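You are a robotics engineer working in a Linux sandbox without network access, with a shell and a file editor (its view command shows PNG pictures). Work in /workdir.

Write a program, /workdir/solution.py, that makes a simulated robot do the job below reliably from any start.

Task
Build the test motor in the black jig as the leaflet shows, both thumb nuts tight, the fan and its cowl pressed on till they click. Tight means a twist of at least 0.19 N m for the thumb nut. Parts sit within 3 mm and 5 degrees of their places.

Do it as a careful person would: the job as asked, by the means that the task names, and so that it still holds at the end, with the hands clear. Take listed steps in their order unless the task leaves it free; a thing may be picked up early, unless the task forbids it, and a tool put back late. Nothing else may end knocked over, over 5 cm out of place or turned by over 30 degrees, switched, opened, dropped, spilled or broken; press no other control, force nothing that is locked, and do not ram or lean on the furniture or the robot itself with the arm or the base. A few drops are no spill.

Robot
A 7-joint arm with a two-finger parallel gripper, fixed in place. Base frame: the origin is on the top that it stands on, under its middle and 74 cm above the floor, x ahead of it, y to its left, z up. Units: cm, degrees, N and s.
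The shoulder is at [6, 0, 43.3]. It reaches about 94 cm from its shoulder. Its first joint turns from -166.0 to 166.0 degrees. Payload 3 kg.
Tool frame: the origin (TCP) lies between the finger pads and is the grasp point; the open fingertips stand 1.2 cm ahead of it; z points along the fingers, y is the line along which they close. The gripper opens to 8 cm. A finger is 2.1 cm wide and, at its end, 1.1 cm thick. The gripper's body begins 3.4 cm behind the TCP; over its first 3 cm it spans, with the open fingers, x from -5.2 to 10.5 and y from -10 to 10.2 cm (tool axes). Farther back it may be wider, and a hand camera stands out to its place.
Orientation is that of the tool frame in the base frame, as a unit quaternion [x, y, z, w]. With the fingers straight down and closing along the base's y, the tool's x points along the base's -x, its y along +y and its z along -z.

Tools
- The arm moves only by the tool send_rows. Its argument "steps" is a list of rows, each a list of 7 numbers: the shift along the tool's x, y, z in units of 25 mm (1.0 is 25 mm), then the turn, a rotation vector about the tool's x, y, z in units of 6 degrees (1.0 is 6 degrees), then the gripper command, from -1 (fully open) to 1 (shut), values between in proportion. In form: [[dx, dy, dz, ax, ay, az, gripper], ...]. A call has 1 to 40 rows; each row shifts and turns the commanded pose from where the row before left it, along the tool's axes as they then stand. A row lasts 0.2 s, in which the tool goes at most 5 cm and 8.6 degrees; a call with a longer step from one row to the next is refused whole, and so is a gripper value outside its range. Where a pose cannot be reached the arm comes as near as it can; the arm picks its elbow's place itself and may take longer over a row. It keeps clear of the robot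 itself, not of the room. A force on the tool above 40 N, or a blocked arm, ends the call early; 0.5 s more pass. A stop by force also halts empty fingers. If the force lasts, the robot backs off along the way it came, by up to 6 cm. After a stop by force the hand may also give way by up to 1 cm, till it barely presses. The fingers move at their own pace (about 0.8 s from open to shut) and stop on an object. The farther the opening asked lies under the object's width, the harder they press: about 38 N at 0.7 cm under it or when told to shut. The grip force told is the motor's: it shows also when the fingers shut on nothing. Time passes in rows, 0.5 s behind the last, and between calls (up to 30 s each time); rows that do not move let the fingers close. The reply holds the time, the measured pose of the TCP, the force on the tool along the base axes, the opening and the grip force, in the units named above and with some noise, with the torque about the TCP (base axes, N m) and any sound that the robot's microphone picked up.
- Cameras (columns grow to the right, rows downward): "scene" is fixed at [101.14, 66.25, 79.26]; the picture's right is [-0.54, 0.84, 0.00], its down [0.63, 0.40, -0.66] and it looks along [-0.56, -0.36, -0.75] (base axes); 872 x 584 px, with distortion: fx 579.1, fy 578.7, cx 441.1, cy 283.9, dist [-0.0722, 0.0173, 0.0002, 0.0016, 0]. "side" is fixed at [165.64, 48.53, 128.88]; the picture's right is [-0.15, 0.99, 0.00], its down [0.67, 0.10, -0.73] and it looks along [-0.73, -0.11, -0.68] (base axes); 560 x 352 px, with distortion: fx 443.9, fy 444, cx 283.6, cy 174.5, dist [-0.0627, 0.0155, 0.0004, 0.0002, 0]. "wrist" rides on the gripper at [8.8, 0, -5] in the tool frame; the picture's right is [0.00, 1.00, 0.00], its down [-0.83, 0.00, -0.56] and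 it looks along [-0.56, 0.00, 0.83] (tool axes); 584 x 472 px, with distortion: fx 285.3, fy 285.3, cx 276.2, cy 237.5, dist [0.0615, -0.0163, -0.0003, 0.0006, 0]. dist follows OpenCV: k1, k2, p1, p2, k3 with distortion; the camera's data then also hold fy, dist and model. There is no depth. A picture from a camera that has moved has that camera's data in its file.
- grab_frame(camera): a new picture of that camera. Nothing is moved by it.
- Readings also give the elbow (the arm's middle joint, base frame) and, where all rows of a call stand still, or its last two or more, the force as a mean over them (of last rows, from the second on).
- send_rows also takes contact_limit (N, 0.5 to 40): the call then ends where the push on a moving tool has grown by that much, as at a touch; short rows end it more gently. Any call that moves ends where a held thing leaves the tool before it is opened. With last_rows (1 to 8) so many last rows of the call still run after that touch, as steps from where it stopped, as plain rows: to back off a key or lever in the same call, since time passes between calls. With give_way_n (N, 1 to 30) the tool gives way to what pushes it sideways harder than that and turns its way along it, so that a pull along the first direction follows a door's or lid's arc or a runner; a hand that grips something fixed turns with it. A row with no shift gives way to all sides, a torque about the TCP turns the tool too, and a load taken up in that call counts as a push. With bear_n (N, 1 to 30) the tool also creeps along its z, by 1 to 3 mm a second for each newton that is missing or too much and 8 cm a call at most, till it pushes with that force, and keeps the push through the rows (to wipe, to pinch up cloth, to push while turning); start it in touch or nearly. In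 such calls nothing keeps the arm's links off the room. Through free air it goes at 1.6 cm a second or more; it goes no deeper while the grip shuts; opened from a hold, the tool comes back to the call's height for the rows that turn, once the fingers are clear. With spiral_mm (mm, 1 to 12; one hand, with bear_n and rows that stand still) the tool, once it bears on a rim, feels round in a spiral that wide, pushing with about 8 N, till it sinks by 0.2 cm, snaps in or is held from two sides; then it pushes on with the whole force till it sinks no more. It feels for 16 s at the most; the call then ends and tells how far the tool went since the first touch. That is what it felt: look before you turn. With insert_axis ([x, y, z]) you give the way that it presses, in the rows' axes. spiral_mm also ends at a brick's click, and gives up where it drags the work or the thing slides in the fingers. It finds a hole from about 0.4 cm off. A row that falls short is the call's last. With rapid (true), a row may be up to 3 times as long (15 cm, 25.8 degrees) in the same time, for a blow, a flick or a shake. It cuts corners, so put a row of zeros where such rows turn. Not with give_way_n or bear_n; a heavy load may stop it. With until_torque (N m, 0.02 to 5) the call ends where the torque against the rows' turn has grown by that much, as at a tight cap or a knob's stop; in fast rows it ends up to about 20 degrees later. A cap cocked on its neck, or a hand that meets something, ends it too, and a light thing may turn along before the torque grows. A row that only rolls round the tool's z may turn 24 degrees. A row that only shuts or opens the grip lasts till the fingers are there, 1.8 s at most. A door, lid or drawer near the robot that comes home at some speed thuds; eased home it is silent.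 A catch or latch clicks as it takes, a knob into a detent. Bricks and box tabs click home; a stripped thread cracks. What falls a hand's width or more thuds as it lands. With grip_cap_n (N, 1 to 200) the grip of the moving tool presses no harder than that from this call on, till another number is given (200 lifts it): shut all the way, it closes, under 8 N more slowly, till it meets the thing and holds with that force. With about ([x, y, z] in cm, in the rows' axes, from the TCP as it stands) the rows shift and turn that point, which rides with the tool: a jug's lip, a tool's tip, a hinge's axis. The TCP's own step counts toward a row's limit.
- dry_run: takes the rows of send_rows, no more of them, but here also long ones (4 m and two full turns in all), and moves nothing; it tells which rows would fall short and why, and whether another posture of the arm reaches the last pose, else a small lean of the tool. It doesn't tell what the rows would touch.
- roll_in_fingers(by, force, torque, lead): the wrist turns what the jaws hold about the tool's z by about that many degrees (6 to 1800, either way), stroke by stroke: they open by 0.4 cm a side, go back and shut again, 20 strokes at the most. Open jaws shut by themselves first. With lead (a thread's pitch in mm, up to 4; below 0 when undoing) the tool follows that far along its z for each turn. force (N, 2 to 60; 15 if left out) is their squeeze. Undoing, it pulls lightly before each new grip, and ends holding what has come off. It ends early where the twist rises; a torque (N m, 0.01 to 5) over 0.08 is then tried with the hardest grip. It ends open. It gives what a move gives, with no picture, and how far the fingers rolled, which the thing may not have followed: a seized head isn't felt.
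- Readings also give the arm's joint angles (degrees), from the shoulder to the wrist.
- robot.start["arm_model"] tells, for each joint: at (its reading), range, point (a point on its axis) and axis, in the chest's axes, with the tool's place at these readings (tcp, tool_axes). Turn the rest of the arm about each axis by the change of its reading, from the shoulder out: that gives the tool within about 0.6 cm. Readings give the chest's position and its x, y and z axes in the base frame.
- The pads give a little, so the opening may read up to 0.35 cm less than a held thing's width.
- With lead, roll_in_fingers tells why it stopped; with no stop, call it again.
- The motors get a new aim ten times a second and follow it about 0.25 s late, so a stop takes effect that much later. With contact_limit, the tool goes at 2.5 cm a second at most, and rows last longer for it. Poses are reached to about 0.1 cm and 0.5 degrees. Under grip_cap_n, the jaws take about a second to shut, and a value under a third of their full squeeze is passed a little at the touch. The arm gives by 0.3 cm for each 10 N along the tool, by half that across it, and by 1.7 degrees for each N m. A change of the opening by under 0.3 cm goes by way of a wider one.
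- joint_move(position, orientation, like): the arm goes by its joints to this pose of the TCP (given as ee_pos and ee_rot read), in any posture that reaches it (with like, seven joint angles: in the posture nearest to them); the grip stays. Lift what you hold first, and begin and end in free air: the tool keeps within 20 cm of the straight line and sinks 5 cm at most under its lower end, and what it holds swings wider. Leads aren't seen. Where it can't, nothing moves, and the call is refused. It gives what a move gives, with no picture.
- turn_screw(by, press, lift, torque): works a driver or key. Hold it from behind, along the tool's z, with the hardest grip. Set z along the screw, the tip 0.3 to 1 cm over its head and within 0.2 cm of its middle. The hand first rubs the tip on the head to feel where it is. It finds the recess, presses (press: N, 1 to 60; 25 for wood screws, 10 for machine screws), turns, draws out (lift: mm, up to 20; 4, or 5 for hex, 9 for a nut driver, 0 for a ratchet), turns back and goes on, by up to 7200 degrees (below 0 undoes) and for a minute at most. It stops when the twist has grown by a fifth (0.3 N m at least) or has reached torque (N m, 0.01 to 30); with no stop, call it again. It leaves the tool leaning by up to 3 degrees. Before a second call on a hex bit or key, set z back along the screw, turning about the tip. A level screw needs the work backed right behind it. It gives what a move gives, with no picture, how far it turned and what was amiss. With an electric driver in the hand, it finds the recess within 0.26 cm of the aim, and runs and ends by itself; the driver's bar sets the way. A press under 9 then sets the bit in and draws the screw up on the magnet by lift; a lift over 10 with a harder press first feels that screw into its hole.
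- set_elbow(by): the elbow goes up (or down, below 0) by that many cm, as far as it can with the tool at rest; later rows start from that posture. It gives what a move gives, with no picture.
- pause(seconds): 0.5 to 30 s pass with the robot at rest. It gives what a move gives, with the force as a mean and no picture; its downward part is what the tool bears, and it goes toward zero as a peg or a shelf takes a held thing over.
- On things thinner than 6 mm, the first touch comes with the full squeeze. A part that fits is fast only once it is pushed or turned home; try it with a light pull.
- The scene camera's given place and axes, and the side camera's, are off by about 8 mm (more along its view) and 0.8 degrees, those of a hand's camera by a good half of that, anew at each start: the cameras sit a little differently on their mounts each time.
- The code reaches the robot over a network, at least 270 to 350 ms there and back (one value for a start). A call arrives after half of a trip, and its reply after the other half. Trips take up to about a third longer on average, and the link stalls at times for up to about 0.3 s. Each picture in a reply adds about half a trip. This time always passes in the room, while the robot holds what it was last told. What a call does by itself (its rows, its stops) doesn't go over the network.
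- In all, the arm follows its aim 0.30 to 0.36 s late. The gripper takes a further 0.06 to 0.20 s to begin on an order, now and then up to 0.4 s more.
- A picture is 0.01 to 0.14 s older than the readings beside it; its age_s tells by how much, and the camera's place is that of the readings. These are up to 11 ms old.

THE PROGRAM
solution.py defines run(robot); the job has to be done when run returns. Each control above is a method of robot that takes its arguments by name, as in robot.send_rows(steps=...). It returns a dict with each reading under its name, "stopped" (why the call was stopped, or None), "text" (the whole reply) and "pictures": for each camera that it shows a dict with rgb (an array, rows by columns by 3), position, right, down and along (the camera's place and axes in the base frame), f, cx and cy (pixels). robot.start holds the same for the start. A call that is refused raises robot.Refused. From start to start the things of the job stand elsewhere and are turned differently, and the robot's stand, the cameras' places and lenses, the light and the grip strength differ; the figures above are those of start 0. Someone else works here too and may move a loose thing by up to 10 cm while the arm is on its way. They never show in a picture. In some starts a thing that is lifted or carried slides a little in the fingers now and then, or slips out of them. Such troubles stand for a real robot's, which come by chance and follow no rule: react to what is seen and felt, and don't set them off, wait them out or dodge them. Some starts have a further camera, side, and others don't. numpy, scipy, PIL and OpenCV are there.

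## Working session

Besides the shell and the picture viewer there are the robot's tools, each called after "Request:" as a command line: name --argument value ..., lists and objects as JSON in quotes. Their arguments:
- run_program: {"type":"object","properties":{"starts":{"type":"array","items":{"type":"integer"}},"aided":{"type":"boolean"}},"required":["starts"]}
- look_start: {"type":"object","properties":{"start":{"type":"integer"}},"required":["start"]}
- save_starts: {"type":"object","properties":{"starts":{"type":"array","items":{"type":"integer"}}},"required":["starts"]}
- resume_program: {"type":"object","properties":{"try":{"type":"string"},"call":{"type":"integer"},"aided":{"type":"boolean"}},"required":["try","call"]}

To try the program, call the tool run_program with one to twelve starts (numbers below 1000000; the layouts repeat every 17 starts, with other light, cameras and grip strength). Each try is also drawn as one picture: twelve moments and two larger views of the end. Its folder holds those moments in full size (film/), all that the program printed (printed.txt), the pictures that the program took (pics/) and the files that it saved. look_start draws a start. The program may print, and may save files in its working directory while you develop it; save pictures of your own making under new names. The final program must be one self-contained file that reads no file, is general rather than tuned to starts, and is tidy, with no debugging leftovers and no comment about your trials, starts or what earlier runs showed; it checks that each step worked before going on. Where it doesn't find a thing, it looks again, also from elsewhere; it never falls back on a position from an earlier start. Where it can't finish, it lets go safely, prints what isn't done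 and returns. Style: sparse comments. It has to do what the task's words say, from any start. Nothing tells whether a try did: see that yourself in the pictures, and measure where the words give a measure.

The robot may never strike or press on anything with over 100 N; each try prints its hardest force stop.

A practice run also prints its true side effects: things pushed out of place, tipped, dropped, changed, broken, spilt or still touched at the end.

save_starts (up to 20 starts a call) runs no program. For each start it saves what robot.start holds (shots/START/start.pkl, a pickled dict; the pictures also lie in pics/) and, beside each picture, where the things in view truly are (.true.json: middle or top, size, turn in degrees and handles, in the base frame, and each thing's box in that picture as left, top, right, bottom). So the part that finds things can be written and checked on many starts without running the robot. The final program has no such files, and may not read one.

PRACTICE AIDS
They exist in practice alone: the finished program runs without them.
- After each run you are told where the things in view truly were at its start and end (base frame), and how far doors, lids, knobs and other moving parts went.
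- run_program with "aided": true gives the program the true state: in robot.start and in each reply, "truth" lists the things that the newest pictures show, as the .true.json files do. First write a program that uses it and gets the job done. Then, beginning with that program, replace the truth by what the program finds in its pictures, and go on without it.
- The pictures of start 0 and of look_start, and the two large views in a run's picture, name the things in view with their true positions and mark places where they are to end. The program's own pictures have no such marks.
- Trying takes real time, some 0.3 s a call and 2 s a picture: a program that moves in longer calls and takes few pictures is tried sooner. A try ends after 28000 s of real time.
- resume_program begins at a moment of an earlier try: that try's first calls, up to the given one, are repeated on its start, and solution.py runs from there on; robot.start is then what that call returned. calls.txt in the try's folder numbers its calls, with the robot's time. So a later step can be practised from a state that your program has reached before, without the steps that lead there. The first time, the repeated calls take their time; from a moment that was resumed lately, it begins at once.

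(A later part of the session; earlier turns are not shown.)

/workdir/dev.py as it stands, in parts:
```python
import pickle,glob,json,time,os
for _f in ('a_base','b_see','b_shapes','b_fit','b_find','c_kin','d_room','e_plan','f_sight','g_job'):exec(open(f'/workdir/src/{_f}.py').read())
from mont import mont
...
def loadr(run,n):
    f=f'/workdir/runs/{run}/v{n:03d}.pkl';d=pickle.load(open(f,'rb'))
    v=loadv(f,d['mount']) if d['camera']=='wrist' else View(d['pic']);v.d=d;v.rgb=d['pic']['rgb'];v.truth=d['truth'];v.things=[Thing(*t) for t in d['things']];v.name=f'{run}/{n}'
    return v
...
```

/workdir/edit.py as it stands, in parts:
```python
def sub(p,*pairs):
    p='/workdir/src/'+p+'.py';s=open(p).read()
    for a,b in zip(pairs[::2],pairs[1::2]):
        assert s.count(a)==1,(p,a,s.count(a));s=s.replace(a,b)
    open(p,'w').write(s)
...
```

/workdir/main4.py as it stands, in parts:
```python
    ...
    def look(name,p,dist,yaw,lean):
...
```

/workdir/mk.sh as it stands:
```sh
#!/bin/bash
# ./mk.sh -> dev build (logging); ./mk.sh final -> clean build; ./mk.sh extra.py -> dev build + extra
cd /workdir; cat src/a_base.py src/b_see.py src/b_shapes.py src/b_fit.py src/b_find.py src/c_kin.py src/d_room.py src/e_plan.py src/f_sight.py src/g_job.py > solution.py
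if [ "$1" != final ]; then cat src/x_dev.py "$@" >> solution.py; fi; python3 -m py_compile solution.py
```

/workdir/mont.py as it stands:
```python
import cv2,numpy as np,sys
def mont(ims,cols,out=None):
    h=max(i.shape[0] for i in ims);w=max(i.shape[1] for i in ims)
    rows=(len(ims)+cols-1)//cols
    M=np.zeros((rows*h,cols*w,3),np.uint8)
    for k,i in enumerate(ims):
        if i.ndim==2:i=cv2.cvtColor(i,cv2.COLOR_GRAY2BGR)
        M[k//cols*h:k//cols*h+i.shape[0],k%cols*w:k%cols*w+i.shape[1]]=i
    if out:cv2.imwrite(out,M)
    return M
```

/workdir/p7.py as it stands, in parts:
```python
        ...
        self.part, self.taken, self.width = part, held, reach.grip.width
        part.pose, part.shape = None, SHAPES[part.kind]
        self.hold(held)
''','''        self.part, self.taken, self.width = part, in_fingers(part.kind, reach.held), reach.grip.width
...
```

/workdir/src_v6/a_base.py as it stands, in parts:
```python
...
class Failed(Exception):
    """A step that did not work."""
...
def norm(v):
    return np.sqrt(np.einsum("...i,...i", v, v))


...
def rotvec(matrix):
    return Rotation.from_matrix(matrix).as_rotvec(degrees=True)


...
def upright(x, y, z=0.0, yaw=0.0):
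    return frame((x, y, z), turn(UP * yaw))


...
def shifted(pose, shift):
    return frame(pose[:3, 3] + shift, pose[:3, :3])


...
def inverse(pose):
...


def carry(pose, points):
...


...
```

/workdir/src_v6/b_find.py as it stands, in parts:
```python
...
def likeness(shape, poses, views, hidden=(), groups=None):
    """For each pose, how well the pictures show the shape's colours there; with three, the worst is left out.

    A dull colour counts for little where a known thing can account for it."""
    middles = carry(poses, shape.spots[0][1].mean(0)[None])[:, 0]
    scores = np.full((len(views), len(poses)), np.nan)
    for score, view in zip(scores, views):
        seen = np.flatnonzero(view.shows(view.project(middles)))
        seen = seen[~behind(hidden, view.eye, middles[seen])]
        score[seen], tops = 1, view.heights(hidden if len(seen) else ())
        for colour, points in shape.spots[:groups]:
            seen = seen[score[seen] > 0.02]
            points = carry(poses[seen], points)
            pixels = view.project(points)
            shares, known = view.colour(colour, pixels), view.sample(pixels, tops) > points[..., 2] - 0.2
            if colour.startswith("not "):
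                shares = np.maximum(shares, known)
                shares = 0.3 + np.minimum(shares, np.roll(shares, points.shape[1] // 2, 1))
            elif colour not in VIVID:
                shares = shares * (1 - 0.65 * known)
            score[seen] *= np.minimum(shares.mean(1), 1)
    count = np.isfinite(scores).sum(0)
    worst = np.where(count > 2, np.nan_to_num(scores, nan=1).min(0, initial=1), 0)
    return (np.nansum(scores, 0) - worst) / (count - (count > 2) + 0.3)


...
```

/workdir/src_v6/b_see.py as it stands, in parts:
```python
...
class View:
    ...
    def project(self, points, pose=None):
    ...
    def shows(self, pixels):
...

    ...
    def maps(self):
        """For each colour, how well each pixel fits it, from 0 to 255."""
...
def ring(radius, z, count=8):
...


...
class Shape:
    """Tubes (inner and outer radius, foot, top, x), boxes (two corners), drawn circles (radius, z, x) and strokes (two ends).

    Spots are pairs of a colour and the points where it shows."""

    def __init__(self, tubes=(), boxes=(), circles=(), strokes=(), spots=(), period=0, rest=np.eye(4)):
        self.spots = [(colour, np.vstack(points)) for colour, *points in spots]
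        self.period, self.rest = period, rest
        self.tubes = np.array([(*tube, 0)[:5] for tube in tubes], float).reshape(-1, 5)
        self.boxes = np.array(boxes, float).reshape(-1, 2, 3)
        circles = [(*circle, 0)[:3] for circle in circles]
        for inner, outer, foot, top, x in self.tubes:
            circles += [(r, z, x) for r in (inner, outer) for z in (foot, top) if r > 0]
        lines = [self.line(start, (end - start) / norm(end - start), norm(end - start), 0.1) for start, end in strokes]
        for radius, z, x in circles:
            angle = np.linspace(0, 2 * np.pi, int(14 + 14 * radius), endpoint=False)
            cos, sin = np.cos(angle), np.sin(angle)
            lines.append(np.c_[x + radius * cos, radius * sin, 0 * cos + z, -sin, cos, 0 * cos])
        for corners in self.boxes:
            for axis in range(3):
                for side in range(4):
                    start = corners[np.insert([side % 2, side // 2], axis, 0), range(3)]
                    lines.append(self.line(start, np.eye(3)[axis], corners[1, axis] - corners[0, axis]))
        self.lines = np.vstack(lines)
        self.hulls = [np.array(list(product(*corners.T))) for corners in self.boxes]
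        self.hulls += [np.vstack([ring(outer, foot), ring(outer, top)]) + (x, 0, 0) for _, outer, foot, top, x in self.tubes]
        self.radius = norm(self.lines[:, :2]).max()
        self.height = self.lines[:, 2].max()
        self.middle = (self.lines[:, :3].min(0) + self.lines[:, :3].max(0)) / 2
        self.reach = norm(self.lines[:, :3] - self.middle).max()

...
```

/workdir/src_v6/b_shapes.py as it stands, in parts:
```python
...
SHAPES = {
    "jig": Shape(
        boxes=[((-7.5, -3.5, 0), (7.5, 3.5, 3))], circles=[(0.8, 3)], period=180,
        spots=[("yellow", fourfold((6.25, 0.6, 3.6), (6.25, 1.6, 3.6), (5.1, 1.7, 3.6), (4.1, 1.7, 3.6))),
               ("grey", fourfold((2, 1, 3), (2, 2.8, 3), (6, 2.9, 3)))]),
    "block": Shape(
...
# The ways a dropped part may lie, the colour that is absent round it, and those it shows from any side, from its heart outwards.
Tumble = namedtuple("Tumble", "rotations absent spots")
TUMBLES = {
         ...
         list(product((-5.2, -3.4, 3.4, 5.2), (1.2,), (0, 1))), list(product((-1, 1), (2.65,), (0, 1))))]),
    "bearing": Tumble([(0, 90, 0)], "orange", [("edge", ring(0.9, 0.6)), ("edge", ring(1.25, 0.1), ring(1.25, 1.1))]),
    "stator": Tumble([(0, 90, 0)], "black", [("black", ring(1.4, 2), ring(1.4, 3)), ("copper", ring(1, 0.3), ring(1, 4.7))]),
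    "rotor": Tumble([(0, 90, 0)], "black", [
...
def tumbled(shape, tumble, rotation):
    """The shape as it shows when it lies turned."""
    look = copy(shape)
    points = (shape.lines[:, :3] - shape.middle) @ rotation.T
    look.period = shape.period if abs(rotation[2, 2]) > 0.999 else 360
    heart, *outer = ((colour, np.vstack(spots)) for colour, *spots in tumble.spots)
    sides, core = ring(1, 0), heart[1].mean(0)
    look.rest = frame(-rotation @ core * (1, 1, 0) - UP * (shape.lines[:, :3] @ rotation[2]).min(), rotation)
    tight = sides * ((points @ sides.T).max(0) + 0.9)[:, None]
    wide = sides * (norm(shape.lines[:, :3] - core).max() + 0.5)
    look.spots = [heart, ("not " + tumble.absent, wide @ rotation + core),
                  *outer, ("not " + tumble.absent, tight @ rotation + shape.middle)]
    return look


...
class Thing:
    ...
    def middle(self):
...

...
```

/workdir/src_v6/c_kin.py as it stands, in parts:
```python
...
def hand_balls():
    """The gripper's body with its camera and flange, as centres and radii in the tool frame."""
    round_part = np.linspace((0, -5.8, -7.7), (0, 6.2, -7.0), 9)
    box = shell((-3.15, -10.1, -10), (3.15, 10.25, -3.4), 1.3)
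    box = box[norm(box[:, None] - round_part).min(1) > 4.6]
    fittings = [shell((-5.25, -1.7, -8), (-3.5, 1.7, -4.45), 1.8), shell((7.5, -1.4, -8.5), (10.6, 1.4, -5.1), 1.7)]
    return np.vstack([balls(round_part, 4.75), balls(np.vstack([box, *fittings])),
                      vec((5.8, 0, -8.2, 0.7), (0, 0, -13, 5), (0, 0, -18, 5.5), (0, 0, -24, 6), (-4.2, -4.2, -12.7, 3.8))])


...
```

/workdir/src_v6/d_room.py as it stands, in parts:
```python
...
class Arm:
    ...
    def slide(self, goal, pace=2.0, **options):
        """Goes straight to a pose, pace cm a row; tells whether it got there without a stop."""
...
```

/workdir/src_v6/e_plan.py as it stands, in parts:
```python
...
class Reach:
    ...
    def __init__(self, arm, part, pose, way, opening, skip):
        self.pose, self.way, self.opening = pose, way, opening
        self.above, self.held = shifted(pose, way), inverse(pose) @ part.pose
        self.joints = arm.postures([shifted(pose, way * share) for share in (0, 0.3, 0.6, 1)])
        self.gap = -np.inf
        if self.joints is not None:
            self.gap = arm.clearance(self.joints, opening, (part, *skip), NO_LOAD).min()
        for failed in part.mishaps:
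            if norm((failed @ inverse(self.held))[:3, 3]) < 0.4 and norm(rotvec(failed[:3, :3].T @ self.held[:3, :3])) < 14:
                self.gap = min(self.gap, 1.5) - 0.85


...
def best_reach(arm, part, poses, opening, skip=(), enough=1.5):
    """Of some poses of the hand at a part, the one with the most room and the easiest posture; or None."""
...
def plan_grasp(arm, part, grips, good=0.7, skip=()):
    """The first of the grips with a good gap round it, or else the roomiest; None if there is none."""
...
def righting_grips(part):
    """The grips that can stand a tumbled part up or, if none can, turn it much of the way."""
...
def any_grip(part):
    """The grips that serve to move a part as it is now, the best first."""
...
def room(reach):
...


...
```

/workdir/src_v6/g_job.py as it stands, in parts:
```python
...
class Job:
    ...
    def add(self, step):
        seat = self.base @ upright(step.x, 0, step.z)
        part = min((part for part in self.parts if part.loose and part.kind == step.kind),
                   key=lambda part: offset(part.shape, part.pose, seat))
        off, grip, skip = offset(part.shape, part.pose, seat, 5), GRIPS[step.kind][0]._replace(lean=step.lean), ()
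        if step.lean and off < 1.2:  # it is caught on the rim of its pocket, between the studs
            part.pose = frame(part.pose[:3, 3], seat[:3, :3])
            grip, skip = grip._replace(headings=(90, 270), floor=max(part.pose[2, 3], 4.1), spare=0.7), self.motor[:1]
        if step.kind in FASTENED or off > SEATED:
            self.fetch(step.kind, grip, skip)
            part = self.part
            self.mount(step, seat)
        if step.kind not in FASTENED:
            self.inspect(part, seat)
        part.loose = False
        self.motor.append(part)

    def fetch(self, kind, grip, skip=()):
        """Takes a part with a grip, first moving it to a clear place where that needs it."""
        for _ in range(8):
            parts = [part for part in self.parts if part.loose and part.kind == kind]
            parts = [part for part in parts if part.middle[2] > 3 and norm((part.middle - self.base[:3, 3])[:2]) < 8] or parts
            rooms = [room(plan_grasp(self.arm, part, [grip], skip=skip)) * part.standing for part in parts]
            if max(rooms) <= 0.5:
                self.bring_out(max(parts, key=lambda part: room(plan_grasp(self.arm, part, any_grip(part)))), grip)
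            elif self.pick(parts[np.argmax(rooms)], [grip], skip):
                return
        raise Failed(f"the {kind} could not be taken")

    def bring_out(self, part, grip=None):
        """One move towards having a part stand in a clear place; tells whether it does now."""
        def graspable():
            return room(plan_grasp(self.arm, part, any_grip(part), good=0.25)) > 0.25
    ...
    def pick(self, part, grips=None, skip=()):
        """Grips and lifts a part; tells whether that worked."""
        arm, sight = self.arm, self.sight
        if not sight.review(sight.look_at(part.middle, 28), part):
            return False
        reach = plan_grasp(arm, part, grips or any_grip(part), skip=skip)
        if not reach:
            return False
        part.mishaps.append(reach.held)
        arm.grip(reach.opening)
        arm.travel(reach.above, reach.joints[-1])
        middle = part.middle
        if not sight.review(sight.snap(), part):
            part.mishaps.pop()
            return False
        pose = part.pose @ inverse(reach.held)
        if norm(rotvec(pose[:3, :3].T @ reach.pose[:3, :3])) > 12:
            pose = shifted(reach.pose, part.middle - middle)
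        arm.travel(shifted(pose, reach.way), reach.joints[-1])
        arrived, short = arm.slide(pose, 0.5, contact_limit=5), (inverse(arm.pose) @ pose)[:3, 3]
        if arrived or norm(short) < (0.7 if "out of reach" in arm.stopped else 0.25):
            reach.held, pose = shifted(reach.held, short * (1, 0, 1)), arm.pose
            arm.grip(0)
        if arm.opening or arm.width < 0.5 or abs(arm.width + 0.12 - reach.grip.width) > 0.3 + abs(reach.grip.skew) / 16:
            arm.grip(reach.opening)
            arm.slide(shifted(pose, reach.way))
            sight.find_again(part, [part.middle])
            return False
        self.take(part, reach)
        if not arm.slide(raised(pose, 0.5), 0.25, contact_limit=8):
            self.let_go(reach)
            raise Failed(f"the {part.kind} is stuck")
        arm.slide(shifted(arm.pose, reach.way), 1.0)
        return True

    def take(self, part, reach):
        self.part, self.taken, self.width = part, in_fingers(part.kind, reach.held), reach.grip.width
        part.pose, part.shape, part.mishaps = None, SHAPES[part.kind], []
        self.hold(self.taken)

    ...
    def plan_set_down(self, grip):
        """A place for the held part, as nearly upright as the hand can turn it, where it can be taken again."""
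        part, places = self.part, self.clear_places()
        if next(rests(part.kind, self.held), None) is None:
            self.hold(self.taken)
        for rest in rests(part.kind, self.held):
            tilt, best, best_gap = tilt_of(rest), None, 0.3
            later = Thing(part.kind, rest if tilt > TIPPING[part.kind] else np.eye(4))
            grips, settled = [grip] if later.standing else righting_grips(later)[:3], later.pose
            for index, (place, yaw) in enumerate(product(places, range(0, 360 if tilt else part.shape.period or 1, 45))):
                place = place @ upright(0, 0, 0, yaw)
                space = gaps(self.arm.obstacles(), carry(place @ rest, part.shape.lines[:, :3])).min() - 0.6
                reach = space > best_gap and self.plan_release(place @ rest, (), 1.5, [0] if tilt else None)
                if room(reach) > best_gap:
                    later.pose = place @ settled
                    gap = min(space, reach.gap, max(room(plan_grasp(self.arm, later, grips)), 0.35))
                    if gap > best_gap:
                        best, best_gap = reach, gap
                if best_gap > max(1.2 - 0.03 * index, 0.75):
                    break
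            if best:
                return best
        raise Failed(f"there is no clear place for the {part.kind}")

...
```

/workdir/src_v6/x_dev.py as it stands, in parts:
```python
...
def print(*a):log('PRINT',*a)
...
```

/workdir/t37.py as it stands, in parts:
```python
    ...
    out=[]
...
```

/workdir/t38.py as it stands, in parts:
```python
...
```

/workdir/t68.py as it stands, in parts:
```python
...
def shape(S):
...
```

```bash
cd /workdir; cat src/b_fit.py; cat src/x_dev.py; cat e7.py; cat summ.sh lg.sh; cat edit.py
```

```text
# ---------------------------------------------------------------- fitting shapes to edges

def nudged(pose, change):
    return pose @ frame(change[:3], turn(change[3:6]))


def behind(things, eye, points):
    hidden = np.zeros(len(points), bool)
    rays = (points - eye) / norm(points - eye)[:, None]
    for thing in things:
        middle = thing.middle - eye
        near = middle @ middle - (rays @ middle) ** 2 < thing.shape.reach ** 2
        if near.any():
            hidden[near] |= thing.shape.blocks(thing.local(eye), thing.local(points[near]))
    return hidden


def visible_edges(shape, pose, view, hidden):
    lines = shape.outline(carry(inverse(pose), view.eye[None])[0])
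    points = carry(pose, lines[:, :3])
    return lines[view.shows(view.project(points)) & ~behind(hidden, view.eye, points)]


def nearest_edges(change, brightness, reach):
    """For each scan, how far off its clearest edge lies in pixels, and how clear that is."""
    left, middle, right = change[:, :-2], change[:, 1:-1], change[:, 2:]
    steps = np.arange(-reach + 0.25, reach - 0.2, 0.25)
    middle_peaks = middle * ((middle >= left) & (middle > right))
    pick = np.arange(len(change)), (middle_peaks / brightness[:, 1:-1] * np.exp(-0.85 * (steps / reach) ** 2)).argmax(1)
    bend = np.minimum(left[pick] - 2 * middle[pick] + right[pick], -1e-6)
    offset = steps[pick[1]] + 0.25 * np.clip(0.5 * (left[pick] - right[pick]) / bend, -1, 1)
    return offset, strength(middle_peaks[pick], brightness[:, 1:-1][pick])


def best_trial(slope, change, brightness, reach):
    """Of many moves within the slack, the one that puts the most points on edges."""
    trials = np.random.default_rng(0).uniform(-1, 1, (min(30 ** len(slope), 3000), len(slope)))
    merit = np.tanh(change / brightness / 0.2)
    merit = np.pad(merit, ((0, 0), (1, 1)), constant_values=merit.mean())
    index = np.clip((trials @ slope + reach) * 4 + 1.5, 0, merit.shape[1] - 1).astype(int)
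    return trials[merit[np.arange(len(merit)), index].mean(1).argmax()]


def fit(shape, pose, views, slack, hidden=(), reaches=(12, 3, 2, 1.5), mount_slack=0, rest=None):
    """Moves a shape, within slack along and about the axes it has before rest, till it lies on the pictures' edges.

    Gives the pose, the share of the edges that were found, and the change of the camera on its mount."""
    rest = shape.rest if rest is None else rest
    scale = np.r_[slack, np.zeros(6) + mount_slack]
    free, cameras = np.flatnonzero(scale), [view.pose for view in views]
    x = np.zeros(12)

    def placed(x):
        return nudged(pose @ inverse(rest), x * scale) @ rest

    def moved(x):
        place, mount = placed(x), nudged(np.eye(4), (x * scale)[6:])
        seen = [view.project(carry(place, lines[:, :3]), camera @ mount) for view, camera, lines in zip(views, cameras, edges)]
        return dot(np.vstack(seen) - pixels, normals)

    for reach in reaches:
        place = placed(x)
        edges = [visible_edges(shape, place, view, hidden) for view in views]
        if sum(map(len, edges)) < 12:
            return pose, 0.0, np.eye(4)
        scans = [view.crossings(carry(place, lines[:, :3]), lines[:, 3:] @ place[:3, :3].T, reach)
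                 for view, lines in zip(views, edges)]
        pixels, normals, change, brightness = map(np.vstack, zip(*scans))
        slope = np.array([moved(x + 1e-3 * np.eye(12)[i]) / 1e-3 for i in free])
        offset, weight = nearest_edges(change, brightness, reach)
        if reach > 8:
            x[free] += best_trial(slope, change, brightness, reach)
            continue
        step = np.zeros(len(free))
        for _ in range(6):
            trust = weight / (1 + ((step @ slope - offset) / (0.25 * reach)) ** 2)
            step = np.linalg.solve(slope * trust @ slope.T + np.eye(len(free)), slope @ (trust * offset) - x[free])
        x[free] += step
        for view, camera in zip(views, cameras):
            view.pose = nudged(camera, (x * scale)[6:])
    support = np.mean(weight * (abs(moved(x) - offset) < 0.8))
    return placed(x), support, nudged(np.eye(4), (x * scale)[6:])


def refit(shape, pose, views, slack, hidden, reaches, rest=None):
    """A fit that also tries starts beyond its slack, for as long as they do better; gives the pose and its support."""
    rest = shape.rest if rest is None else rest
    hops = [sign * 1.4 * hop for hop in np.diag(slack) for sign in (-1, 1) if hop.max() > 0.4]
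    best = fit(shape, pose, views, slack, hidden, reaches, rest=rest)
    for bases in ([pose, best[0]], None, None):
        starts = [nudged(base @ inverse(rest), hop) @ rest for hop in hops for base in bases or best[:1]]
        other = max((fit(shape, start, views, slack, hidden, reaches, rest=rest) for start in starts), key=lambda found: found[1])
        if other[1] < best[1] + 0.05:
            break
        best = other
    return best[:2]


import pickle,builtins,os,re,time,traceback,functools
np.set_printoptions(precision=2,suppress=True,linewidth=200)
_log=open('log.txt','w') if os.path.basename(os.getcwd())!='workdir' else None
_D=dict(n=0,truth=[],job=None,depth=0,t=time.time())
def log(*a):builtins.print(' '*_D['depth']+' '.join(str(x) for x in a),file=_log,flush=True)
_NAME={'front shield':'front end shield','bearing':'ball bearing','stator':'wound stator','rotor':'motor rotor','housing':'housing ring','rear shield':'rear end shield','nut':'thumb nut','fan':'cooling fan','cowl':'fan cowl'}
def _true(kind,c):
    T=[t for t in _D['truth'] if t['name']==_NAME.get(kind)]
    if not T:return '-'
    t=min(T,key=lambda t:norm(vec(*t['centre'])-c));return f"true-est {vec(*t['centre'])-c} foot {t.get('foot_top_z')} tilt {t.get('tilt')} yaw {t['yaw']}"
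def _p(P):return 'None' if P is None else f'{P[:3,3]} yaw {heading(P[:3,0]):.1f} tilt {tilt_of(P):.1f}'
def _d(A,B):
    D=inverse(A)@B;return f'{D[:3,3]} {rotvec(D[:3,:3]).round(1)}'
class _Robot:
    def __init__(self,r):self.r=r;self.start=r.start;self.Refused=r.Refused;self.calls=0
    def __getattr__(self,name):
        def call(**k):
            try:d=getattr(self.r,name)(**k)
            except self.Refused as e:log('!! refused',name,e,_D['job'].arm.joints.round(),vec(*k.get('like',[])).round(),k.get('position'));raise
            self.calls+=1
            if name=='grab_frame':_D['truth']=d.get('truth') or [];_D['pic']=d['pictures'][k['camera']];return d
            extra=[l[:260] for l in d['text'].split('\n') if not re.match('clock|ee_|contact_f|mean f|torque|grip|joint|elbow|chest|stopped|pict|$',l)]
            pass
            opts={a:b for a,b in k.items() if a not in('steps','position','orientation','like','insert_axis')}
            if extra or d['stopped'] or name=='roll_in_fingers' or 'bear_n' in k or 'until_torque' in k:log(f"#{self.calls} {d['clock']:.0f}s",name,*opts.values(),vec(*d['ee_pos']),'F',vec(*d['contact_force']),*(['T',d['torque'][2],'J',vec(*d['joint angles'])[[2,4,5,6]].round()] if 'torque' in str(k) else []),'w',d['grip_width'],re.sub('the force on the tool changed by.*|; the commanded.*','',d['stopped'] or '')[:110],*extra)
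            return d
        return call
def _wrap(cls,name,before=None,after=None):
    f=getattr(cls,name)
    @functools.wraps(f)
    def g(self,*a,**k):
        if before:log(f"[{name}] #{_D['robot'].calls}",before(self,*a,**k));_D['depth']+=1
        try:r=f(self,*a,**k)
        except Failed as e:
            if before:log('!!',name,type(e).__name__,e)
            raise
        finally:_D['depth']-=bool(before)
        if after:
            m=after(self,r,*a,**k)
            if m:log(name,m)
        return r
    setattr(cls,name,g)
def _snapped(self,v,camera='wrist'):
    _D['n']+=1;v.n=_D['n'];job=_D['job']
    pickle.dump(dict(pic=_D['pic'],pose=self.arm.pose,joints=self.arm.joints,mount=self.mount,w=self.arm.width,truth=_D['truth'],camera=camera,held=job.part and (job.part.kind,job.held),things=[(t.kind,t.pose,t.loose) for t in self.things]),open(f'v{v.n:03d}.pkl','wb'))
_wrap(Sight,'snap',after=_snapped)
_wrap(Sight,'calibrate',after=lambda s,r,v:f'{_p(s.bench)} mount {s.mount[:3,3]} views {len(v)}')
_wrap(Sight,'explore',lambda s:'',lambda s,r:f'leaflet {_p(inverse(s.bench)@s.leaflet.pose)} '+' '.join(f'{t.kind}{t.pose[:2,3].round(1)}' for t in s.things if t.loose and t.pose is not None))
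def _rec(s,r,p,v):
    if r[0]<.15 or norm(r[1][:3,3]-p.pose[:3,3])>.25 or p is _D.get('target'):return f'v{v.n} {p.kind} merit {r[0]:.2f} moved {r[1][:2,3]-p.pose[:2,3]} '+_true(p.kind,carry(r[1],UP[None]*p.shape.height/2)[0])
_wrap(Sight,'recognise',after=_rec)
_wrap(Sight,'find_again',lambda s,p,*a,**k:p.kind,lambda s,r,p,*a,**k:_p(p.pose)+' '+_true(p.kind,p.middle))
_wrap(Sight,'in_hand',after=lambda s,r,p,h,*a:f"v{_D['n']} sup {r[1]:.2f} change(tool) {(r[0]-h)[:3,3]} {rotvec(r[0][:3,:3]@h[:3,:3].T).round(1)} w {s.arm.width} est yaw {heading((s.arm.pose@r[0])[:3,0]):.0f} tilt {tilt_of(s.arm.pose@r[0]):.0f} "+_true(p.kind,carry(s.arm.pose@r[0],UP[None]*p.shape.height/2)[0]))
def _pick(s,p,g=None,k=()):_D['target']=p;return f'{p.kind} {_p(p.pose)} any {not g}'
_wrap(Job,'take',after=lambda s,r,p,re:f'{re.grip[:3]} {re.grip[5:]} gap {re.gap:.2f}')
_wrap(Job,'plan_set_down',after=lambda s,r,*a:f'{_p(r.pose@s.held)} lean {180-tilt_of(r.pose):.0f} gap {r.gap:.2f}')
_wrap(Job,'pick',_pick,lambda s,r,*a:f'{r} w {s.arm.width} lean {180-tilt_of(s.arm.pose):.0f}')
for _n in('set_down','mount','fetch','tighten','unscrew','rake','bring_out','prepare','inspect'):
    if hasattr(Job,_n):_wrap(Job,_n,lambda s,*a,**k:' '.join(str(getattr(x,'kind',x if type(x) in(str,int) else ''))for x in a)+f" {time.time()-_D['t']:.0f}s real")
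_fit=fit
def fit(shape,pose,views,slack,*a,**k):
    r=_fit(shape,pose,views,slack,*a,**k)
    if traceback.extract_stack(limit=2)[0].name in('inspect','in_seat'):
        kind=[n for n in SHAPES if SHAPES[n] is shape][0];log(f'v{views[0].n} fit sup {r[1]:.2f}',(r[0]-pose)[:3,3],f'tilt {tilt_of(r[0]):.1f}',_true(kind,carry(r[0],UP[None]*shape.height/2)[0]))
    return r
_wrap(Job,'insert',after=lambda s,r,st,g,*a:f'{r} height {s.arm.measured[2,3]-g[2,3]:.2f} off {s.arm.measured[:2,3]-g[:2,3]}')
def print(*a):log('PRINT',*a)
_search=search
def search(shape,*a,**k):
    r=_search(shape,*a,**k)
    if 'hunt' in[f.name for f in traceback.extract_stack(limit=7)] and r[0]>.03:log(f'search v{_D["n"]} merit {r[0]:.2f}',_p(r[1]))
    return r
_wrap(Sight,'examine',after=lambda s,r,t,*a:f'{t.kind} v{_D["n"]} merit {r.merit:.2f} {_p(r.pose)}')
_add=Job.persist
def _persist(self,action,*a):
    pickle.dump(dict(things=[(t.kind,t.pose,t.loose,t.shape.rest) for t in self.arm.things],motor=[self.parts.index(p) for p in self.motor],mount=self.sight.mount,bench=self.sight.bench,base=self.base,pose=self.arm.pose,opening=self.arm.opening,model={k:v for k,v in self.arm.robot.start.items() if k in('arm_model','chest position')}),open(f'state{_D["robot"].calls}.pkl','wb'))
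    if a and a[0].kind==_D.get('stop'):raise Failed('stopped for development')
    return _add(self,action,*a)
Job.persist=_persist
_build=Job.build
def _b(self):
    try:_build(self)
    except Failed:raise
    except Exception:log(traceback.format_exc());raise
Job.build=_b
_init=Job.__init__
def _new(self,robot):_D['job']=self;_init(self,robot)
Job.__init__=_new
_run=run
def run(robot):
    _D['robot']=_Robot(robot)
    try:_run(_D['robot'])
    except Exception:log(traceback.format_exc());raise
    log('END',_D['robot'].calls,'calls',f"{time.time()-_D['t']:.0f}s real")

_here=os.getcwd()
if _here.endswith(('start140','start145','start149')):
    _ins=Job.insert
    def _bad(self,step,goal,feel):
        if step.kind=='rear shield' and _D.get('jammed',0)<2:
            _D['jammed']=_D.get('jammed',0)+1;seat=goal@self.held;e=4.6*(-1)**_D['jammed']
            goal=seat@upright(e,0,0,2.2)@upright(-e,0)@inverse(self.held);log('PROVOKED')
        return _ins(self,step,goal,feel)
    Job.insert=_bad
#!/bin/bash
# one line per start: inserts, troubles
for d in runs/$1_start*; do echo -n "${d#runs/}: "; grep -h "insert\|PRINT\|\[find_again\|\[unscrew\|\[rake\|thud\|crack\|refused j\|END\|Traceback" $d/log.txt | sed 's/ off .*//; s/ *insert True height / /; s/ *insert False height / F/; s/.*refused j.*/R/; s/.*\(thud\|crack\).*/\1/; s/\[find_again\] #/?/; s/PRINT Trying again://; s/ *[0-9]*s real//; s/  */ /g' | tr '\n' ';' | cut -c1-${2:-600}; echo; done
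#!/bin/bash
# lg.sh RUN FROMCALL TOCALL
awk -v a=$2 -v b=$3 '{if(match($0,/#[0-9]+/))c=substr($0,RSTART+1,RLENGTH-1)+0} c>=a&&c<=b' runs/$1/log.txt | grep -v "search v\|recognise\|!! [a-z_]* Failed\|!! [a-z_]* Slipped\|examine\|bring_out\|^ *\[set_down\|^ *\[find_ag\|w [0-9.]* *stops so\|stopped in row\|roll_in\|fit sup\|\[inspect\|\[fetch" | sed 's/ stops so far.*//; s/change(tool)//; s/ [0-9]*s real//; s/  */ /g; s/foot \[[^]]*\]//' | cut -c1-150
def sub(p,*pairs):
    p='/workdir/src/'+p+'.py';s=open(p).read()
    for a,b in zip(pairs[::2],pairs[1::2]):
        assert s.count(a)==1,(p,a,s.count(a));s=s.replace(a,b)
    open(p,'w').write(s)
def between(p,a,b,new):
    p='/workdir/src/'+p+'.py';s=open(p).read();i=s.index(a);j=s.index(b,i) if b else len(s)
    open(p,'w').write(s[:i]+new+s[j:])
```

```bash
cd /workdir; export OMP_NUM_THREADS=1 OPENBLAS_NUM_THREADS=1; cat > /tmp/ed.py <<'EOF'
from edit import *
sub('c_kin','''    round_part = np.linspace((0, -5.8, -7.7), (0, 6.2, -7.0), 9)
''','''    round_part = np.vstack([np.linspace((0, -5.8, -7.7), (0, 6.2, -7.0), 9), np.linspace((-1.1, -4.5, -9.3), (-1.1, 5, -9.3), 6)])
''')
sub('e_plan','''            if norm((failed @ inverse(self.held))[:3, 3]) < 0.4 and norm(rotvec(failed[:3, :3].T @ self.held[:3, :3])) < 14:
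''','''            if norm((failed - pose)[:3, 3]) < 0.5 and norm(rotvec(failed[:3, :3].T @ pose[:3, :3])) < 14:
''')
sub('g_job','''        part.mishaps.append(reach.held)
''','''        part.mishaps.append(reach.pose)
''','''        arm.slide(shifted(arm.pose, reach.way), 1.0)
        return True
''','''        part.mishaps.pop()
        arm.slide(shifted(arm.pose, reach.way), 1.0)
        return True
''','''        part.pose, part.shape, part.mishaps = None, SHAPES[part.kind], []
''','''        part.pose, part.shape = None, SHAPES[part.kind]
''','''        part = self.part
        part.pose = pose
        poses = [pose @ upright(0, 0, 0, yaw) @ inverse(self.held) for yaw in yaws or range(0, 360, part.shape.period or 10)]
        reach = best_reach(self.arm, part, poses, min(self.width + spare, 8), skip)
        part.pose = None
        return reach
''','''        part = Thing(self.part.kind, pose)
        poses = [pose @ upright(0, 0, 0, yaw) @ inverse(self.held) for yaw in yaws or range(0, 360, part.shape.period or 10)]
        return best_reach(self.arm, part, poses, min(self.width + spare, 8), skip)
''','''            grips, settled = [grip] if later.standing else righting_grips(later)[:3], later.pose
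''','''            later.mishaps = part.mishaps
            grips, settled = [grip] if later.standing else righting_grips(later)[:3], later.pose
''','''        for _ in range(8):
            parts = [part for part in self.parts if part.loose and part.kind == kind]
            parts = [part for part in parts if part.middle[2] > 3 and norm((part.middle - self.base[:3, 3])[:2]) < 8] or parts
            rooms = [room(plan_grasp(self.arm, part, [grip], skip=skip)) * part.standing for part in parts]
            if max(rooms) <= 0.5:
                self.bring_out(max(parts, key=lambda part: room(plan_grasp(self.arm, part, any_grip(part)))), grip)
            elif self.pick(parts[np.argmax(rooms)], [grip], skip):
                return
        raise Failed(f"the {kind} could not be taken")
''','''        for _ in range(8):
            parts = [part for part in self.parts if part.loose and part.kind == kind]
            parts = [part for part in parts if part.middle[2] > 3 and norm((part.middle - self.base[:3, 3])[:2]) < 8] or parts
            rooms = [room(plan_grasp(self.arm, part, [grip], skip=skip)) * part.standing for part in parts]
            part = parts[np.argmax(rooms)]
            if max(rooms) <= 0.5:
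                part = max(parts, key=lambda part: room(plan_grasp(self.arm, part, any_grip(part))))
                self.bring_out(part, grip)
            elif self.pick(part, [grip], skip):
                return
        part.pose = None
        raise Failed(f"the {kind} could not be taken")
''')
sub('b_see','''    Spots are pairs of a colour and the points where it shows."""
''','''    Spots are pairs of a colour and the points where it shows; a token is such a pair that shows from some sides only."""
''','''        self.period, self.rest = period, rest
''','''        self.period, self.rest, self.token = period, rest, None
''')
sub('b_shapes','''Tumble = namedtuple("Tumble", "rotations absent spots")''','''Tumble = namedtuple("Tumble", "rotations absent spots token", defaults=[None])''',
'''    "bearing": Tumble([(0, 90, 0)], "orange", [("edge", ring(0.9, 0.6)), ("edge", ring(1.25, 0.1), ring(1.25, 1.1))]),
''','''    "bearing": Tumble([(0, 90, 0)], "orange", [("edge", ring(0.9, 0.6)), ("edge", ring(1.25, 0.1), ring(1.25, 1.1))],
                      ("orange", np.vstack([ring(0.9, 0), ring(0.9, 1.2)]))),
''','''    look.period = shape.period if abs(rotation[2, 2]) > 0.999 else 360
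''','''    look.period, look.token = shape.period if abs(rotation[2, 2]) > 0.999 else 360, tumble.token
''')
sub('b_find','''    scores = np.full((len(views), len(poses)), np.nan)
''','''    scores, tokens = np.full((len(views), len(poses)), np.nan), np.zeros(len(poses))
''','''            score[seen] *= np.minimum(shares.mean(1), 1)
''','''            score[seen] *= np.minimum(shares.mean(1), 1)
        if shape.token:
            colour, points = shape.token
            tokens[seen] = np.maximum(tokens[seen], view.colour(colour, view.project(carry(poses[seen], points))).mean(1))
''','''    return (np.nansum(scores, 0) - worst) / (count - (count > 2) + 0.3)
''','''    weight = np.clip(tokens / 0.1, 0.3, 1.6) if shape.token and not groups else 1
    return weight * (np.nansum(scores, 0) - worst) / (count - (count > 2) + 0.3)
''')
EOF
cp /tmp/ed.py ./ed_tmp.py; (CASES=casesb.pkl python3 t38.py 0 > /tmp/b0.txt & CASES=casesb.pkl python3 t38.py 1 > /tmp/b1.txt; wait); cat /tmp/b0.txt /tmp/b1.txt; python3 ed_tmp.py; ./mk.sh; head -12 dev.py
```

```text
bearing 0 8_51 29 -> 0 e0.1 2s
bearing 0 8_51 47 -> 0 e0.1 3s
bearing 0 7_145 47 -> 0 e0.0 3s
bearing 0 1_9 20 -> 0 e0.0 1s
bearing 0 6_34 29 -> 0 e0.1 2s
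bearing 180 7_6 97 -> 0 e0.1 2s
bearing 180 5_10 152 -> 0 e0.1 3s
bearing 0 8_51 35 -> 0 e0.1 3s
bearing 0 8_51 77 -> 0 e0.1 3s
bearing 0 7_149 29 -> 0 e0.0 2s
bearing 0 0_0 35 -> 0 e0.1 1s
bearing 0 5_10 77 -> 90 e3.0 0.39 14s
bearing 0 5_6 86 -> 0 e0.1 2s
bearing 90 7_1 91n -> 90 e0.9 0.24 20s
bearing 90 7_6 69n -> 90 e0.1 0.33 12s
bearing 90 7_6 77n -> 90 e0.6 0.10 0.23 26s
bearing 90 7_6 89n -> 90 e0.0 0.24 12s
bearing 90 7_160 43n -> 88 e12.6 0.32 16s
bearing 90 7_160 63n -> 90 e12.0 0.12 0.19 30s
bearing 180 7_3 55 -> 0 e0.1 2s
bearing 180 5_1 99 -> 0 e0.1 2s
import pickle,glob,json,time,os
for _f in ('a_base','b_see','b_shapes','b_fit','b_find','c_kin','d_room','e_plan','f_sight','g_job'):exec(open(f'/workdir/src/{_f}.py').read())
from mont import mont
np.set_printoptions(precision=3,suppress=True,linewidth=170)
NOM=frame((8.6,0,-5.07),np.array([[0,1,0],[-.8266,0,-.5628],[-.5628,0,.8266]]).T)
def nudge(T,x):return T@frame(x[:3],turn(x[3:6]))
def loadv(f,mount=NOM):
    d=pickle.load(open(f,'rb'));v=View(d['pic']);v.rgb=d['pic']['rgb'];v.hand=d['pose'];v.given=v.pose;v.pose=v.hand@mount;v.truth=d.get('truth');v.name=os.path.basename(f)[:-4]
    for s in(1,-1):
        F=finger_points(d['w']);F=F[F[:,1]*s>0];F=np.vstack([F,F-(0,0,2)])
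        cv2.fillConvexPoly(v.free,cv2.convexHull(v.project(carry(v.hand,F)).astype(np.int32)),0)
    v.free=cv2.erode(v.free,np.ones((13,13)))
```

```bash
cd /workdir; export OMP_NUM_THREADS=1 OPENBLAS_NUM_THREADS=1; (CASES=casesb.pkl python3 t38.py 0 > /tmp/b0.txt & CASES=casesb.pkl python3 t38.py 1 > /tmp/b1.txt; wait); cat /tmp/b0.txt /tmp/b1.txt
```

```text
bearing 0 8_51 29 -> 0 e0.1 1s
bearing 0 8_51 47 -> 0 e0.1 3s
bearing 0 7_145 47 -> 0 e0.0 3s
bearing 0 1_9 20 -> 0 e0.0 1s
bearing 0 6_34 29 -> 0 e0.1 1s
bearing 180 7_6 97 -> 0 e0.1 2s
bearing 180 5_10 152 -> 0 e0.1 2s
bearing 0 8_51 35 -> 0 e0.1 3s
bearing 0 8_51 77 -> 0 e0.1 2s
bearing 0 7_149 29 -> 0 e0.0 2s
bearing 0 0_0 35 -> 0 e0.1 1s
bearing 0 5_10 77 -> 90 e3.0 0.62 4s
bearing 0 5_6 86 -> 0 e0.1 3s
bearing 90 7_1 91n -> 47 e9.7 0.07 0.18 38s
bearing 90 7_6 69n -> 4 e17.1 0.58 14s
bearing 90 7_6 77n NONE 2s
bearing 90 7_6 89n NONE 0.08 13s
bearing 90 7_160 43n NONE 0.07 0.03 37s
bearing 90 7_160 63n NONE 2s
bearing 180 7_3 55 -> 90 e0.8 0.51 3s
bearing 180 5_1 99 -> 0 e0.1 2s
```

```bash
cd /workdir; export OMP_NUM_THREADS=1 OPENBLAS_NUM_THREADS=1; cat > t76.py <<'EOF'
from t37 import *
rows=[]
for run,kind,n,near,c,tilt in sorted(CASES,key=lambda c:(c[1],c[5])):
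    if near or not(tilt==90 or (run.endswith('start10') and n==77) or (run.endswith('start3') and n==55)):continue
    row=[]
    for k in (n-1,n,n+1,n+2):
        v=loadr(run,k);p=v.project(c).astype(int);im=np.pad(v.rgb,((60,60),(60,60),(0,0)));m=np.pad(v.maps['orange'],60)
        p=np.clip(p,0,v.size-1)
        a=im[p[1]+35:p[1]+85,p[0]+35:p[0]+85];b=m[p[1]+35:p[1]+85,p[0]+35:p[0]+85]
        row+= [cv2.resize(a,None,fx=3,fy=3),cv2.resize(np.dstack([b]*3),None,fx=3,fy=3)]
    print(run,n,tilt);rows.append(np.hstack(row))
cv2.imwrite('v/a.png',np.vstack(rows)[...,::-1])
EOF
CASES=casesb.pkl python3 t76.py
```

```text
Traceback (most recent call last):
  File "/workdir/t76.py", line 9, in <module>
    a=im[p[1]+35:p[1]+85,p[0]+35:p[0]+85];b=m[p[1]+35:p[1]+85,p[0]+35:p[0]+85]
      ~~^^^^^^^^^^^^^^^^^^^^^^^^^^^^^^^^^
TypeError: slice indices must be integers or None or have an __index__ method
```

View /workdir/v/a.png

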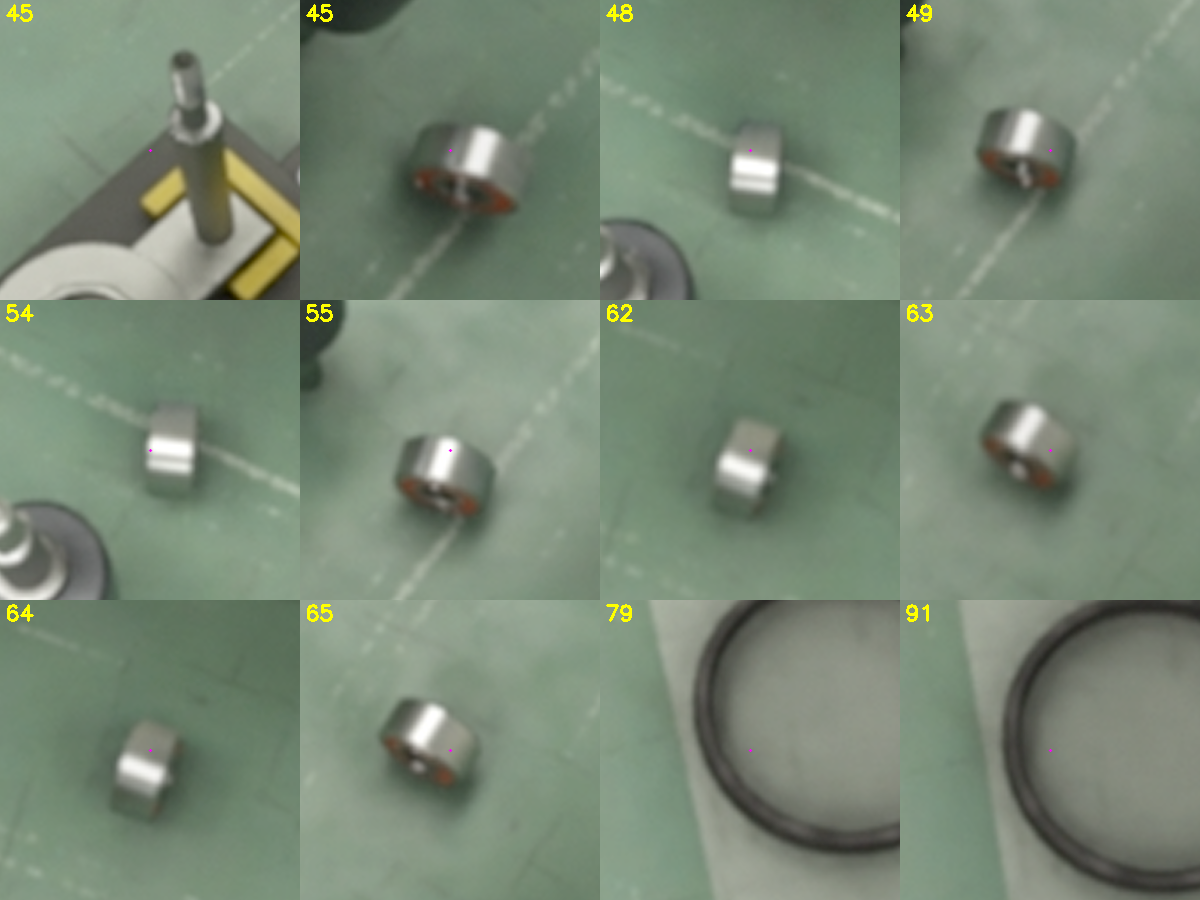

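```bash
cd /workdir; export OMP_NUM_THREADS=1 OPENBLAS_NUM_THREADS=1; sed -i 's/p=np.clip(p,0,v.size-1)/p=np.clip(p,0,v.size-1).astype(int)/' t76.py; CASES=casesb.pkl python3 t76.py
```

```text
025_start10 77 0
027_start1 91 90
027_start6 69 90
027_start6 77 90
027_start6 89 90
037_start160 43 90
037_start160 63 90
027_start3 55 180
```

View /workdir/v/a.png

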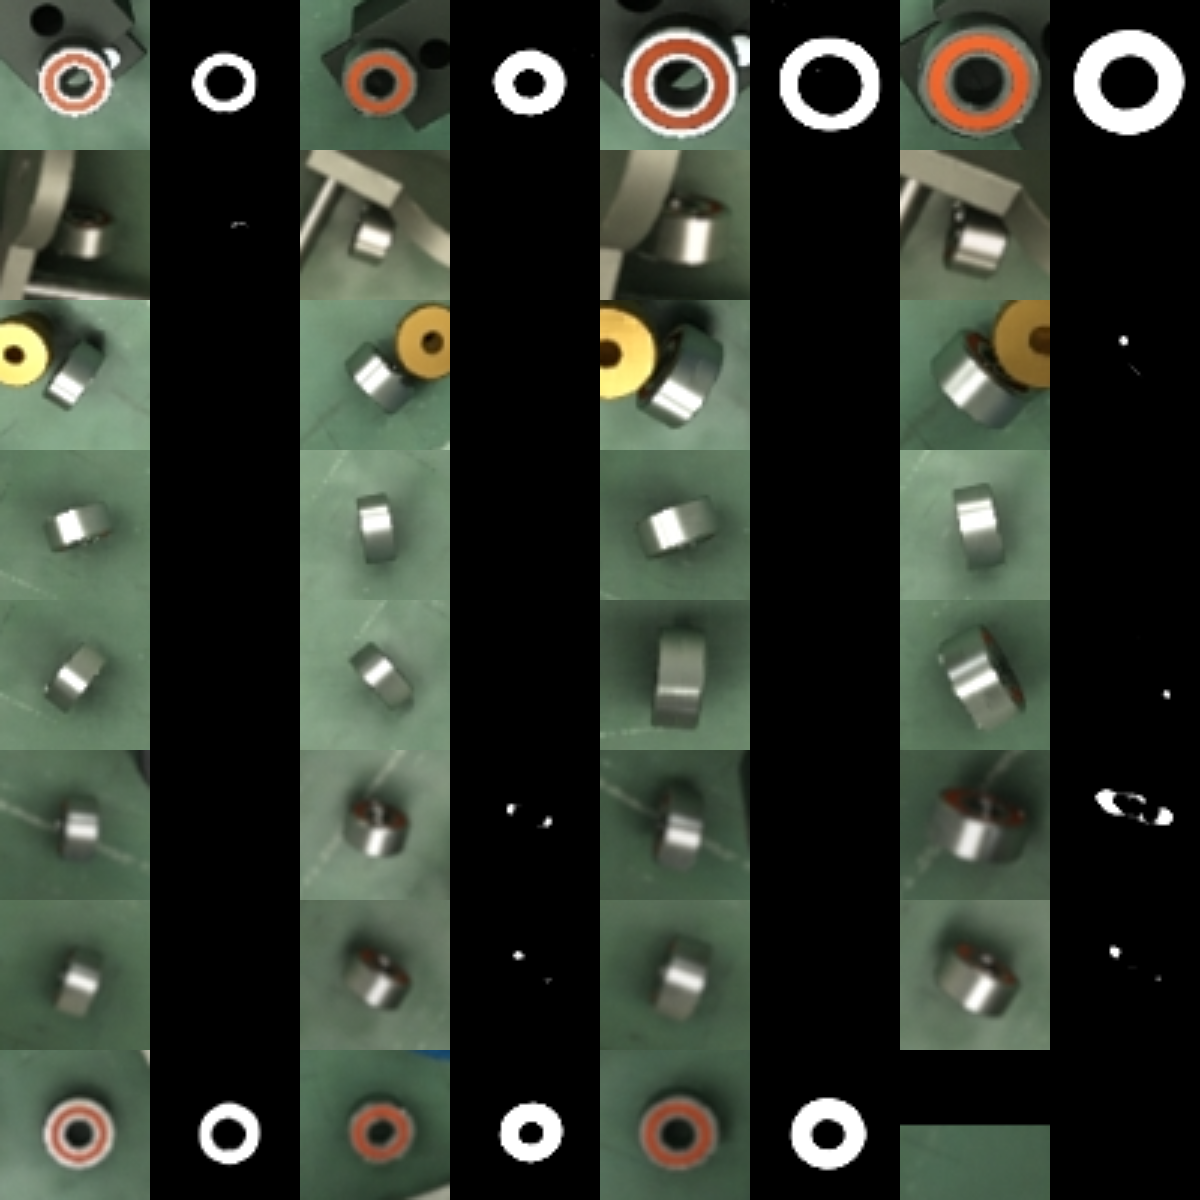

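```bash
cd /workdir; export OMP_NUM_THREADS=1 OPENBLAS_NUM_THREADS=1; cat > ed_tmp.py <<'EOF'
from edit import *
sub('b_shapes','''("orange", np.vstack([ring(0.9, 0), ring(0.9, 1.2)]))''','''("glint", ring(1.0, 0.6, 24))''')
sub('b_see','''    "blue":''','''    "glint": ((-0.3, -0.3, 0.45), (0.35, -0.05, 9)),
    "blue":''')
sub('b_find','np.clip(tokens / 0.1, 0.3, 1.6)','np.clip(tokens / 0.1, 0.4, 1.25)')
EOF
python3 ed_tmp.py; sed -i "s/maps\['orange'\]/maps['glint']/" t76.py; CASES=casesb.pkl python3 t76.py >/dev/null; (CASES=casesb.pkl python3 t38.py 0 > /tmp/b0.txt & CASES=casesb.pkl python3 t38.py 1 > /tmp/b1.txt; wait); cat /tmp/b0.txt /tmp/b1.txt
```

```text
bearing 0 8_51 29 -> 0 e0.1 2s
bearing 0 8_51 47 -> 0 e0.1 3s
bearing 0 7_145 47 -> 0 e0.0 3s
bearing 0 1_9 20 -> 0 e0.0 1s
bearing 0 6_34 29 -> 0 e0.1 1s
bearing 180 7_6 97 -> 0 e0.1 2s
bearing 180 5_10 152 -> 0 e0.1 3s
bearing 0 8_51 35 -> 0 e0.1 3s
bearing 0 8_51 77 -> 0 e0.1 3s
bearing 0 7_149 29 -> 0 e0.0 2s
bearing 0 0_0 35 -> 0 e0.1 2s
bearing 0 5_10 77 -> 90 e3.0 0.48 4s
bearing 0 5_6 86 -> 0 e0.1 3s
bearing 90 7_1 91n -> 90 e0.9 0.30 24s
bearing 90 7_6 69n -> 90 e0.1 0.41 14s
bearing 90 7_6 77n -> 90 e0.6 0.29 11s
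bearing 90 7_6 89n -> 90 e0.0 0.30 14s
bearing 90 7_160 43n -> 88 e12.7 0.09 0.12 0.20 55s
bearing 90 7_160 63n -> 90 e0.4 0.16 13s
bearing 180 7_3 55 -> 0 e0.1 2s
bearing 180 5_1 99 -> 0 e0.1 2s
```

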